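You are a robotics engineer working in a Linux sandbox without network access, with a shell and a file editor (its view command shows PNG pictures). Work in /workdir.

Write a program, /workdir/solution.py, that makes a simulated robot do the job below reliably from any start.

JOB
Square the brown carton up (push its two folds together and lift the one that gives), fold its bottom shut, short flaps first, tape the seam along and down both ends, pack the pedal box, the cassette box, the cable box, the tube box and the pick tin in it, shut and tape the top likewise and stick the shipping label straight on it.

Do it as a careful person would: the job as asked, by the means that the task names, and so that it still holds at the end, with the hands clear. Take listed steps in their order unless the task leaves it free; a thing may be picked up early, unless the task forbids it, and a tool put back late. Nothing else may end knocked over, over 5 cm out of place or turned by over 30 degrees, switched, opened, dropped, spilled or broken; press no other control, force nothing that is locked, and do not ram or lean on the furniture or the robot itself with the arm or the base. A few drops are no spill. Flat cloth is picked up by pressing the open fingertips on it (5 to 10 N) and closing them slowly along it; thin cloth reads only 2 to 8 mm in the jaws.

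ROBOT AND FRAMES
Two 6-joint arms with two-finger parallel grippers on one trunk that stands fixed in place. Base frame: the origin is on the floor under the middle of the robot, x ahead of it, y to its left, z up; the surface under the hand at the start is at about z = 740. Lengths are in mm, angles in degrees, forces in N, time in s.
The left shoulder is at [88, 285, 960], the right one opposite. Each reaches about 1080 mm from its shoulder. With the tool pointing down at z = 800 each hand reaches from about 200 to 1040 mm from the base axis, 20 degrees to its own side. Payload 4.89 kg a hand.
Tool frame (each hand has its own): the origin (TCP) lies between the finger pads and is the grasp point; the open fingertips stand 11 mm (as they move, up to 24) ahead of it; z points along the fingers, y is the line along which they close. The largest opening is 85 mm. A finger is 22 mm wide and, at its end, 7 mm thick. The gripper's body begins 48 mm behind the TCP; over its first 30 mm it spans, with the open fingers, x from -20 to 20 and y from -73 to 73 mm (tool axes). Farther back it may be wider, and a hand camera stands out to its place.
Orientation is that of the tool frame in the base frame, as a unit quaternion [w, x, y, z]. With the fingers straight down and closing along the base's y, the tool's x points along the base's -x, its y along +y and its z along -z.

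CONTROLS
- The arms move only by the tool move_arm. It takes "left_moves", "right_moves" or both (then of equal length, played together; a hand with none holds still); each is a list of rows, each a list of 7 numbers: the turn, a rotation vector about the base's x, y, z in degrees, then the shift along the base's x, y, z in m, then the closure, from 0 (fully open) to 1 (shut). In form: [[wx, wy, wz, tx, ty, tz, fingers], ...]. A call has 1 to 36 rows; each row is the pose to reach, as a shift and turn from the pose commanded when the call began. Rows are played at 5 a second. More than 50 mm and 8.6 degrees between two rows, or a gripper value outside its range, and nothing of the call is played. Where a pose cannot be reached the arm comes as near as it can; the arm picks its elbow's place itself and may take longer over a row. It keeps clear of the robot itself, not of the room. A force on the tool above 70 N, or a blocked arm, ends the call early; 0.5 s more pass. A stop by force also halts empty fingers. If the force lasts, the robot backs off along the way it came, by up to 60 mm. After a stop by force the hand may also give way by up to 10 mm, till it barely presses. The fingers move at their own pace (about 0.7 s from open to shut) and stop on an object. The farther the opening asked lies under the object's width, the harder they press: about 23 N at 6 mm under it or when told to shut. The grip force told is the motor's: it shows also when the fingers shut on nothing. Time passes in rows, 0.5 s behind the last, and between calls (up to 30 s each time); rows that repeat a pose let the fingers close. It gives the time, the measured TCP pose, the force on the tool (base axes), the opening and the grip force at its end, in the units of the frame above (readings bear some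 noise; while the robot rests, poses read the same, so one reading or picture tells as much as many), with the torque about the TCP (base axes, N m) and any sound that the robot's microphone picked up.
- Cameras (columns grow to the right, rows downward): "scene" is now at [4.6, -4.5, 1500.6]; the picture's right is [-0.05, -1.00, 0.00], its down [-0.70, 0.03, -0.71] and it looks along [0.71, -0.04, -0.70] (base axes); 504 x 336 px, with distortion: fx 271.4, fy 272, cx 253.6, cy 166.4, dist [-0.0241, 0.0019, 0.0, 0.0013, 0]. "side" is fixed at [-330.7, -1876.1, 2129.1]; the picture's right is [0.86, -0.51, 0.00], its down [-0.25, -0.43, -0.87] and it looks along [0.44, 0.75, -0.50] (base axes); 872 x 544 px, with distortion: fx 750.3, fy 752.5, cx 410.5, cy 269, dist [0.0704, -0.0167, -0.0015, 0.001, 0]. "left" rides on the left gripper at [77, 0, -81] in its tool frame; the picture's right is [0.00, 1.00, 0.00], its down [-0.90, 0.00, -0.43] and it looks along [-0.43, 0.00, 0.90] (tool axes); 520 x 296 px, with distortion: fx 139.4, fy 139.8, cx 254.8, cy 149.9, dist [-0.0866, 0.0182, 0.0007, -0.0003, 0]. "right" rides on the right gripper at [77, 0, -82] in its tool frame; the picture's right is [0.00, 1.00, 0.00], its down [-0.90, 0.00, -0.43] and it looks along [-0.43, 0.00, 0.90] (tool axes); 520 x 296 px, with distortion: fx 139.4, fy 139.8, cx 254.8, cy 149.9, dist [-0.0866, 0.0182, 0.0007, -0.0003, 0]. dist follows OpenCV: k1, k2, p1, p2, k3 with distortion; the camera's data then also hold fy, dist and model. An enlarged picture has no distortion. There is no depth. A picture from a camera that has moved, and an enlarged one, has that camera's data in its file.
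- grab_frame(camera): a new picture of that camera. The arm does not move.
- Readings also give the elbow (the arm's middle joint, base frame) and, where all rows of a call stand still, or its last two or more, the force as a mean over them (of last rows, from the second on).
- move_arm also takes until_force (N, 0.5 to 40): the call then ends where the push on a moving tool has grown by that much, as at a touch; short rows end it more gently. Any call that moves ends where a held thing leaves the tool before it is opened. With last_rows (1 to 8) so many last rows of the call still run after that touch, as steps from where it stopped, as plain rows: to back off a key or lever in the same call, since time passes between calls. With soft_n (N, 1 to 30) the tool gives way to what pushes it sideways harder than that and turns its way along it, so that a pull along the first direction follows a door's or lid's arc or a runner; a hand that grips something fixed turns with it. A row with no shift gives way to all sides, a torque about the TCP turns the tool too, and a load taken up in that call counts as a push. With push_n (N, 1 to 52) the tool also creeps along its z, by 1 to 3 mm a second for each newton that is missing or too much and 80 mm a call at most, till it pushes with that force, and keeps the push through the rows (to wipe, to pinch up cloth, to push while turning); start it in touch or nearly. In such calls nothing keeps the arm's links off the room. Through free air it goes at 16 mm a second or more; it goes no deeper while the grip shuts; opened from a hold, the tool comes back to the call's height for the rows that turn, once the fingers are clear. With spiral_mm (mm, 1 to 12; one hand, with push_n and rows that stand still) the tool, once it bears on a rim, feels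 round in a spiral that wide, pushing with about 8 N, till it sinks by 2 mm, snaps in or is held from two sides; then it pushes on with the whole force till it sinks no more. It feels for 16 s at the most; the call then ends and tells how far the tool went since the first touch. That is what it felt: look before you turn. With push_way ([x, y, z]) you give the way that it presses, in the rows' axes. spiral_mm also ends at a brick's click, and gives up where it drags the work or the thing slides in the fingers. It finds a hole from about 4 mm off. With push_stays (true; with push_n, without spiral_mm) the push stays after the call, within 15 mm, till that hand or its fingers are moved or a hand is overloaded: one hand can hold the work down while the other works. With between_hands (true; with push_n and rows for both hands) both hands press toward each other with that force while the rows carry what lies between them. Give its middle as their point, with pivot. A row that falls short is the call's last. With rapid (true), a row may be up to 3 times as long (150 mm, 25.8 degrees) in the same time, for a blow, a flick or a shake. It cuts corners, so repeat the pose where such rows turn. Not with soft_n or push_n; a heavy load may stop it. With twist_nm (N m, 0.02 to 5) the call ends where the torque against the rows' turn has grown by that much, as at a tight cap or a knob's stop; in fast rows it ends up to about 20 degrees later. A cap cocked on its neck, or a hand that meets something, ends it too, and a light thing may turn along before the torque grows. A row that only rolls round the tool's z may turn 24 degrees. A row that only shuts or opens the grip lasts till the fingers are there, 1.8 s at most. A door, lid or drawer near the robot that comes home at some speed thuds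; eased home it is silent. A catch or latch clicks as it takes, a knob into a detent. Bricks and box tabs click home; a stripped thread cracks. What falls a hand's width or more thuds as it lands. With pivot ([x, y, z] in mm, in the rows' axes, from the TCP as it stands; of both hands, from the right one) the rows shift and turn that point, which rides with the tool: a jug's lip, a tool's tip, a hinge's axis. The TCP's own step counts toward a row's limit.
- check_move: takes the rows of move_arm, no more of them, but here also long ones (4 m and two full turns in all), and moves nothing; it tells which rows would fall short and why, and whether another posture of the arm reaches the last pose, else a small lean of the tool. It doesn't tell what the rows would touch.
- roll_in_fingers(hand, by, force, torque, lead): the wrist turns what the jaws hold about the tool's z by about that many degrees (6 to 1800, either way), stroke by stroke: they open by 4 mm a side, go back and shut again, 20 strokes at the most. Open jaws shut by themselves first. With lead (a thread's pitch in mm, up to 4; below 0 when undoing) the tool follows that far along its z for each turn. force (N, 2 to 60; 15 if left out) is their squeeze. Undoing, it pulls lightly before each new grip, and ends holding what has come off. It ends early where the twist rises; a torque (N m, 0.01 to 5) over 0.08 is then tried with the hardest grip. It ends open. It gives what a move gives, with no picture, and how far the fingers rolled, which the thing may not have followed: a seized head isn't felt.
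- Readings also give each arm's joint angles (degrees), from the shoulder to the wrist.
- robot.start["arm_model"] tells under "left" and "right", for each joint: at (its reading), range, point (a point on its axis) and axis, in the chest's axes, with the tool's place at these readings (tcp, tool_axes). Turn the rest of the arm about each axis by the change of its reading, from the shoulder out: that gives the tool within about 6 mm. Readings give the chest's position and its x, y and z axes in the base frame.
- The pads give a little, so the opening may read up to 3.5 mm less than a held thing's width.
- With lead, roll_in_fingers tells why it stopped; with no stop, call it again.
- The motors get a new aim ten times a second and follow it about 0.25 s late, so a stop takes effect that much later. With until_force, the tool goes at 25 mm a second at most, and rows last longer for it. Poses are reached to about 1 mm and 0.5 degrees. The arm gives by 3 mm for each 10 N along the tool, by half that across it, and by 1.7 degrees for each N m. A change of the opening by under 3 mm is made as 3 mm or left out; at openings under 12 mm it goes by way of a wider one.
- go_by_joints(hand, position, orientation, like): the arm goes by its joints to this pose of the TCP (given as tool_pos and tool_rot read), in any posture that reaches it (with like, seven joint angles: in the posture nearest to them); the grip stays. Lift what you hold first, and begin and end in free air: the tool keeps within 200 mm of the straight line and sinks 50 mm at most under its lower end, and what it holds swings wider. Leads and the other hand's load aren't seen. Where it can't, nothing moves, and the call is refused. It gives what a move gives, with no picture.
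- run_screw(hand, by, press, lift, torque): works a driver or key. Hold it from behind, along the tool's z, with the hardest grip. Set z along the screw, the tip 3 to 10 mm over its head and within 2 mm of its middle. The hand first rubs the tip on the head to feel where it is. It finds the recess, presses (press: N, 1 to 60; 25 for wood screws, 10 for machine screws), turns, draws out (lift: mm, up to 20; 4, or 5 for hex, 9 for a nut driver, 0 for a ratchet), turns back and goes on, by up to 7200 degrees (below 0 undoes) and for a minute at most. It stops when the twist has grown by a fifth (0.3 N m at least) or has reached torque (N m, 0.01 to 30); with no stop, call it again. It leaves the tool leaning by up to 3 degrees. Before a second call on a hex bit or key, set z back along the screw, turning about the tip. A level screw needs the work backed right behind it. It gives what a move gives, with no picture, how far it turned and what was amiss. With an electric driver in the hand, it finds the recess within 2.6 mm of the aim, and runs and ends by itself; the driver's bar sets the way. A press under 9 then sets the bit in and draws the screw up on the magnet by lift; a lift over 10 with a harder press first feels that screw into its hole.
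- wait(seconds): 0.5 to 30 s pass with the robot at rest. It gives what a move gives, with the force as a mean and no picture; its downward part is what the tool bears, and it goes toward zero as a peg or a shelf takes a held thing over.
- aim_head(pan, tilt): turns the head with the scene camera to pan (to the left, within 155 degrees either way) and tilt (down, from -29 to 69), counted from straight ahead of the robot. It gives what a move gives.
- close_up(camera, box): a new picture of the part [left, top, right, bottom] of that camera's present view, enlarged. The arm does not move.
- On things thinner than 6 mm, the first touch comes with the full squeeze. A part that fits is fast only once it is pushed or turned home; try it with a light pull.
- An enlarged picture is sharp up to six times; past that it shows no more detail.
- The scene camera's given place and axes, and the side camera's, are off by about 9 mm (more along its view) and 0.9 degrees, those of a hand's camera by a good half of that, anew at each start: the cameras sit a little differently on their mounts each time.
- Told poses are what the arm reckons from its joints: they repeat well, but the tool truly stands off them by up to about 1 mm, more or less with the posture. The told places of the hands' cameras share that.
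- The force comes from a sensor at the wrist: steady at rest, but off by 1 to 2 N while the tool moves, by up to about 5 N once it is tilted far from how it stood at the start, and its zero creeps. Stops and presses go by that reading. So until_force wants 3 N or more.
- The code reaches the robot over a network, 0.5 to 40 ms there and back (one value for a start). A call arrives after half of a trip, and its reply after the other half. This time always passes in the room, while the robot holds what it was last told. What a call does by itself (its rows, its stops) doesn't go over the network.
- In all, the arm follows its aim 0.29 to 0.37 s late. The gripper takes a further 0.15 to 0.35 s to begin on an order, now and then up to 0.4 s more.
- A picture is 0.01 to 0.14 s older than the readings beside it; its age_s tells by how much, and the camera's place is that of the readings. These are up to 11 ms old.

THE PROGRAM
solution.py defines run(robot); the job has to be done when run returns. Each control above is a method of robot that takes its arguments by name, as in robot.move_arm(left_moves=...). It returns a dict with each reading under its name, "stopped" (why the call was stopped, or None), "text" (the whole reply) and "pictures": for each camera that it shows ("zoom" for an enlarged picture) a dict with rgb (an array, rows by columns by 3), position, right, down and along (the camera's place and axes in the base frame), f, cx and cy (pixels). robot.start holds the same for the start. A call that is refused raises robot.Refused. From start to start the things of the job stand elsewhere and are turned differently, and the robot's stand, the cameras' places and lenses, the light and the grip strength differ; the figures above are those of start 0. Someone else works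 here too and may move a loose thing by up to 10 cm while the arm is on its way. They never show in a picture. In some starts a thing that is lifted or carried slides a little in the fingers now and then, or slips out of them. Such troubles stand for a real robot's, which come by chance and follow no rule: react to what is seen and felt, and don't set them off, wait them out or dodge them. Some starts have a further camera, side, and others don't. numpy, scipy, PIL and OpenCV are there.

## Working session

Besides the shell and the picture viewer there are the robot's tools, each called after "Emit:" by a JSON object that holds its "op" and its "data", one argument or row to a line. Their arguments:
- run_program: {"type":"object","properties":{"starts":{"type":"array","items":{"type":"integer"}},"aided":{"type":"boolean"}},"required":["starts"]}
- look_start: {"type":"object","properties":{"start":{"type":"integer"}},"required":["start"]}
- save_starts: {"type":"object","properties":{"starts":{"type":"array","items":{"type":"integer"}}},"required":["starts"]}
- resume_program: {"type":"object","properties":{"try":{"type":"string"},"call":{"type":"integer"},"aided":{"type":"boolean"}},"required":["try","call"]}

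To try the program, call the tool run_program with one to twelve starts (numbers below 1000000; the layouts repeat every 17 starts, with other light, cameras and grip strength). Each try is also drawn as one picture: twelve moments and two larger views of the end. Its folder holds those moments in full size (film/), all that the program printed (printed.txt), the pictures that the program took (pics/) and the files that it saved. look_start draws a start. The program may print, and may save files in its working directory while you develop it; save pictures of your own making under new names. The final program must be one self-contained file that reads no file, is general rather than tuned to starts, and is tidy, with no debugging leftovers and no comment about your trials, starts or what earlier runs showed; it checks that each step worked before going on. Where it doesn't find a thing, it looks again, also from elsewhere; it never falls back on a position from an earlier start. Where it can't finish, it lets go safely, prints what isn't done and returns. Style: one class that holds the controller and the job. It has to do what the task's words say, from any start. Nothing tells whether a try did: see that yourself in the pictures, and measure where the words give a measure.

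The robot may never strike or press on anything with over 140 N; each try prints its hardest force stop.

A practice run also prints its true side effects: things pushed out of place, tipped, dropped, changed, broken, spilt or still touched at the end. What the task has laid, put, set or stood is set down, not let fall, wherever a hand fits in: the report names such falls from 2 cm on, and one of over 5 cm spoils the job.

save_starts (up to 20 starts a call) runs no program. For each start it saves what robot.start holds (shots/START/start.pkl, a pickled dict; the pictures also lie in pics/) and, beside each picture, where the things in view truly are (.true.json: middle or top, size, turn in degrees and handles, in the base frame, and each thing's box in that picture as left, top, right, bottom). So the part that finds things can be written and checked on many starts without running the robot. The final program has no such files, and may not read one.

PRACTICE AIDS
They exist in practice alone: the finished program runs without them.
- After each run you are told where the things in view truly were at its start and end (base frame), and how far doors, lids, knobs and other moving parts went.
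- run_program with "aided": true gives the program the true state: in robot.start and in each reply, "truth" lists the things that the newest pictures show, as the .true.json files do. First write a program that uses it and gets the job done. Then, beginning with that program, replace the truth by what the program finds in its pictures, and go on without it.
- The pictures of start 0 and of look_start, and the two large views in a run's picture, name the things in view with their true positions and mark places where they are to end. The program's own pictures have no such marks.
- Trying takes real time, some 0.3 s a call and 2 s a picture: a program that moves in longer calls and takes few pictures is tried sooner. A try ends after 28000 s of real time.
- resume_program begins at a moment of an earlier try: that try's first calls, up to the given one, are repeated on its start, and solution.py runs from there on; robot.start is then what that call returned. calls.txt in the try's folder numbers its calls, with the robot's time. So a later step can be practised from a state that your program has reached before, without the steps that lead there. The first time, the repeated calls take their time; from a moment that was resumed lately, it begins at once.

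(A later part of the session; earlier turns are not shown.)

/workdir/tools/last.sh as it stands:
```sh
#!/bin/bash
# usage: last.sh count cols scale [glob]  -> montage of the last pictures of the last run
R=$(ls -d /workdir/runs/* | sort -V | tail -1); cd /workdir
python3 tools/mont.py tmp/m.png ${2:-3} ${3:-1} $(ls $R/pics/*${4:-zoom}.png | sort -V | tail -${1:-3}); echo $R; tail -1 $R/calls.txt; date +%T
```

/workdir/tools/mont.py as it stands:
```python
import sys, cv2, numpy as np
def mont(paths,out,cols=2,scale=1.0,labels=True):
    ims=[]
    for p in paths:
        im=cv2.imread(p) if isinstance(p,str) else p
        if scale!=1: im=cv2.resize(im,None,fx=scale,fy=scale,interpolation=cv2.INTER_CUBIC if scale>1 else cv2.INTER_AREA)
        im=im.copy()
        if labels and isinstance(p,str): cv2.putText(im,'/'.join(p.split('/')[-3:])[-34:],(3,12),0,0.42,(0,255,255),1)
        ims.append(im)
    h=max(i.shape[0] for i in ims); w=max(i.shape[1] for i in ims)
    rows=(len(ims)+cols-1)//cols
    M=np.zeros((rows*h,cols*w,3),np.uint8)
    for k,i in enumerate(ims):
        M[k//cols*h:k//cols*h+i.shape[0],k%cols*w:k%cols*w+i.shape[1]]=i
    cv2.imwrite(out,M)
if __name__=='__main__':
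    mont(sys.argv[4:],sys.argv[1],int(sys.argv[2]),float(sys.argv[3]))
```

Emit:
{"op": "resume_program", "data": {
  "try": "038_start0",
  "call": 83,
  "aided": true
}}

```text
start 0: the program ran to its end; ended at 309 s after 49 calls; force stops 0; side effects: none; picture: runs/039_start0/film.png
truly, at the start (base frame, mm): pedal box middle [830.0, 388.0, 764.0], turned -84.0 degrees; brown carton inside top [718.0, 59.0, 818.0], turned -93.0 degrees; cassette box middle [740.0, 383.0, 780.0], turned -89.0 degrees; cable box middle [645.0, 387.0, 759.0], turned -83.0 degrees; tube box middle [807.0, 275.0, 762.0], turned 1.0 degrees; pick tin middle [667.0, 273.0, 755.0], turned 7.0 degrees; shipping label middle [735.0, -451.0, 815.0], turned -74.0 degrees; brown carton right bottom flap middle [670.0, -124.0, 744.0], turned to -0.0 degrees (shut 90.0, open 0.0); brown carton back bottom flap middle [667.0, -89.0, 751.0], turned to 0.0 degrees (shut 90.0, open 0.0); red tape gun middle [756.0, -267.0, 769.0], turned -5.0 degrees; brown carton back wall middle [756.0, -93.0, 751.0], turned to 178.0 degrees (shut 90.0, open 0.0); white order tray middle [738.0, 343.0, 746.0], turned -87.0 degrees; brown carton back top flap middle [845.0, -97.0, 751.0], turned to 0.0 degrees (shut 90.0, open 0.0); brown carton front bottom flap middle [674.0, 61.0, 742.0], turned to 0.0 degrees (shut 90.0, open 0.0); label feeder middle [738.0, -451.0, 777.0], turned -74.0 degrees; brown carton left bottom flap middle [680.0, 96.0, 748.0], turned to 0.0 degrees (shut 90.0, open 0.0)
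truly, at the end (base frame, mm): brown carton middle [760.0, 55.0, 792.0], turned -39.0 degrees; pedal box middle [671.0, 42.0, 767.0], turned 59.0 degrees; cassette box middle [768.0, -27.0, 783.0], turned 52.0 degrees; cable box middle [717.0, -13.0, 769.0], turned 50.0 degrees; tube box middle [651.0, 45.0, 806.0], turned 50.0 degrees; pick tin middle [710.0, -5.0, 805.0], turned 50.0 degrees; shipping label middle [735.0, -451.0, 815.0], turned -74.0 degrees; brown carton back top flap middle [653.0, -79.0, 877.0], turned to -29.0 degrees (shut 90.0, open 0.0); white order tray middle [738.0, 343.0, 746.0], turned -87.0 degrees; brown carton left top flap middle [625.0, 66.0, 878.0], turned to -1.4 degrees (shut 90.0, open 0.0); brown carton front top flap middle [761.0, 56.0, 881.0], turned to -1.0 degrees (shut 90.0, open 0.0); red tape gun middle [757.0, -268.0, 769.0], turned -6.0 degrees; label feeder middle [738.0, -451.0, 777.0], turned -74.0 degrees; brown carton right top flap middle [800.0, -75.0, 878.0], turned to 0.1 degrees (shut 90.0, open 0.0); brown carton back wall middle [664.0, -65.0, 793.0], turned to 90.2 degrees (shut 90.0, open 0.0); brown carton left wall middle [625.0, 65.0, 793.0], turned to 89.8 degrees (shut 90.0, open 0.0)
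truly, parts that move: brown carton right bottom flap turns from 90 (shut) to 0 (open) degrees: -0 at the start, -0 to 89.7 on the way, 89.7 at the end; brown carton back bottom flap turns from 90 (shut) to 0 (open) degrees: 0 at the start, 0 to 89.8 on the way, 89.6 at the end; brown carton back wall turns from 90 (shut) to 0 (open) degrees: 178 at the start, 90.1 to 178 on the way, 90.2 at the end; brown carton back top flap turns from 90 (shut) to 0 (open) degrees: 0 at the start, -63.5 to 1.3 on the way, -29 at the end; brown carton front bottom flap turns from 90 (shut) to 0 (open) degrees: 0 at the start, 0 to 89.7 on the way, 89.6 at the end; brown carton left bottom flap turns from 90 (shut) to 0 (open) degrees: 0 at the start, 0 to 89.7 on the way, 89.7 at the end; brown carton right wall turns from 90 (shut) to 0 (open) degrees: 89.9 at the start, 89.8 to 89.9 on the way, 89.8 at the end; brown carton left wall turns from 90 (shut) to 0 (open) degrees: 89.9 at the start, 89.8 to 89.9 on the way, 89.8 at the end
ight T': 0, 'back B': 90, 'front B': 90, 'back wall': 90, 'front T': 0, 'back T': -64} {'brown carton': ([751.0, 62.0, 793.0], -40.0, 90)}
    {'left wall': 90, 'right wall': 90, 'left T': 0, 'right T': 0, 'left B': 90, 'back B': 90, 'back wall': 90, 'front T': -1, 'back T': -30} {'brown carton': ([756.0, 22.0, 794.0], -51.0, 90)}
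(array([696.9, -25.8,   0. ]), 39.0)
[10] t=217.9/68 pedal box lifted | l p[829.6 387.8 795.7] F[ 0.6  0.  -2. ] w54.7
[12] t=225.6/75 set [660.5  37.9 786.2] | l p[663.5  35.2 800.6] F[ 0.4  0.7 -0.8] w55.2 STOP
    {'pedal box': (array([  1.,  55., 768.]), -2.0, 1)} (array([691.8, -13.9,   0. ]), 40.0)
[18] t=238.8/85 cassette box lifted | l p[740.  382.6 833.4] F[ 0.4 -0.3 -1.7] w35.5
[20] t=246.4/93 set [749.1 -36.5 820.3] | l p[744.6 -32.6 837.7] F[ 1.  -0.4 -0.6] w35.5 STOP
    {'pedal box': (array([  9.,  43., 768.]), 9.0, 1), 'cassette box': (array([ 22., -76., 783.]), 3.0, 1)} (array([718.2,  -6.9,   0. ]), 52.0)
[26] t=260.0/104 cable box lifted | l p[645.1 387.2 797.1] F[ 0.5  0.  -0.8] w49.3
[28] t=268.1/112 set [706.7  -0.9 780.3] | l p[705.9   0.3 813.1] F[-0.4 -0.5  0.7] w53.6 STOP
    {'pedal box': (array([ 10.,  42., 767.]), 10.0, 0), 'cassette box': (array([ 22., -76., 783.]), 3.0, 0), 'cable box': (array([ -2., -28., 769.]), 1.0, 90)} (array([717.2,  -6.9,   0. ]), 52.0)
[34] t=279.1/120 tube box lifted | l p[807.2 274.7 799.3] F[ 1.2  0.2 -0.7] w35.5
[36] t=285.3/127 set [659.6  38.5 826.6] | l p[660.2  37.4 828.2] F[ 1.7 -0.2 -0.2] w35.5 STOP
    {'pedal box': (array([ 10.,  49., 767.]), 9.0, 0), 'cassette box': (array([ 19., -70., 783.]), 2.0, 0), 'cable box': (array([ -3., -22., 769.]), 0.0, 90), 'tube box': (array([ -1.,  66., 806.]), 0.0, 0)} (array([712.2,  -4.1,   0. ]), 51.0)
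[42] t=297.1/136 pick tin lifted | l p[666.9 273.4 792.8] F[ 0.9  0.1 -1.1] w41.9
[44] t=302.8/141 set [710.4  -4.1 802.4] | l p[710.5  -4.3 823.1] F[0.7 0.2 0.7] w41.9 STOP
    {'pedal box': (array([ 10.,  49., 767.]), 9.0, 0), 'cassette box': (array([ 19., -70., 783.]), 2.0, 0), 'cable box': (array([ -3., -22., 769.]), 0.0, 90), 'tube box': (array([ -1.,  66., 806.]), 0.0, 0), 'pick tin': (array([ -1., -11., 805.]), 0.0, 0)} (array([712.2,  -4.1,   0. ]), 51.0)
    {'left wall': 90, 'right wall': 90, 'left T': -1, 'right T': 0, 'left B': 90, 'back B': 90, 'front B': 90, 'back wall': 90, 'front T': -1, 'back T': -29, 'right B': 90} {'brown carton': ([760.0, 55.0, 792.0], -39.0, 90), 'inside': ([712.0, -5.0, 748.0], -39.0, None)}
```

```bash
cd /workdir && bash tools/last.sh 2 2 1; cut -c1-330 runs/039_start0/printed.txt | head -7
```

```text
/workdir/runs/039_start0
132 309.4 s close_up
04:41:08
[1] t=199.7/51 straddle | l p[723.7  83.6 912.6] F[ 0.2 -0.3  0.7] w30.1 | r p[680.3 -78.4 912.9] F[ 0.7 -0.1  0.5] w29.6
[2] t=201.6/53 pinched | l p[723.9  83.7 912.3] F[0.7 0.6 0.4] w3.5 | r p[680.2 -78.8 912.1] F[ 0.  -0.4  0.7] w3.5
[3] t=204.0/56 bent | l p[724.   83.7 913.1] F[0.4 1.1 2.9] w3.5 | r p[ 640.  -126.5  873.1] F[-0.5 -3.5  3.5] w3.5
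    {'left wall': 90, 'right wall': 90, 'left T': 0, 'right T': 0, 'back B': 90, 'front B': 90, 'back wall': 90, 'front T': 0, 'back T': -64} {'brown carton': ([751.0, 62.0, 793.0], -40.0, 90)}
    {'left wall': 90, 'right wall': 90, 'left T': 0, 'right T': 0, 'left B': 90, 'back B': 90, 'back wall': 90, 'front T': -1, 'back T': -30} {'brown carton': ([756.0, 22.0, 794.0], -51.0, 90)}
(array([696.9, -25.8,   0. ]), 39.0)
[10] t=217.9/68 pedal box lifted | l p[829.6 387.8 795.7] F[ 0.6  0.  -2. ] w54.7
```

View /workdir/tmp/m.png

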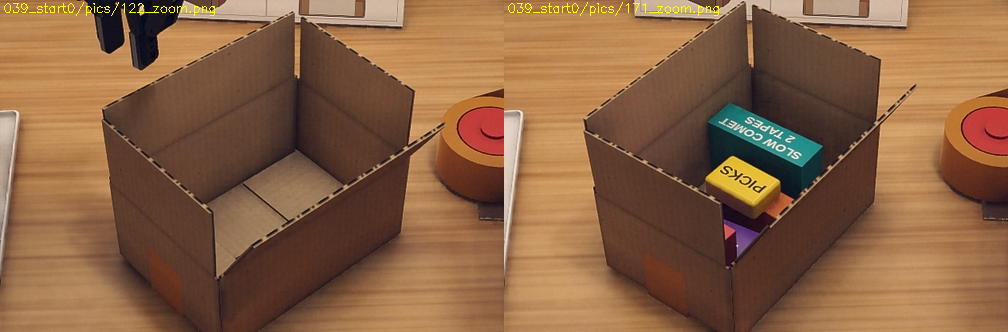

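```bash
cd /workdir && wc -l *.py tools/*
```

```text
   76 kin.py
  126 lib.py
   10 solution.py
  275 stages.py
    4 tools/last.sh
   17 tools/mont.py
  508 total
```

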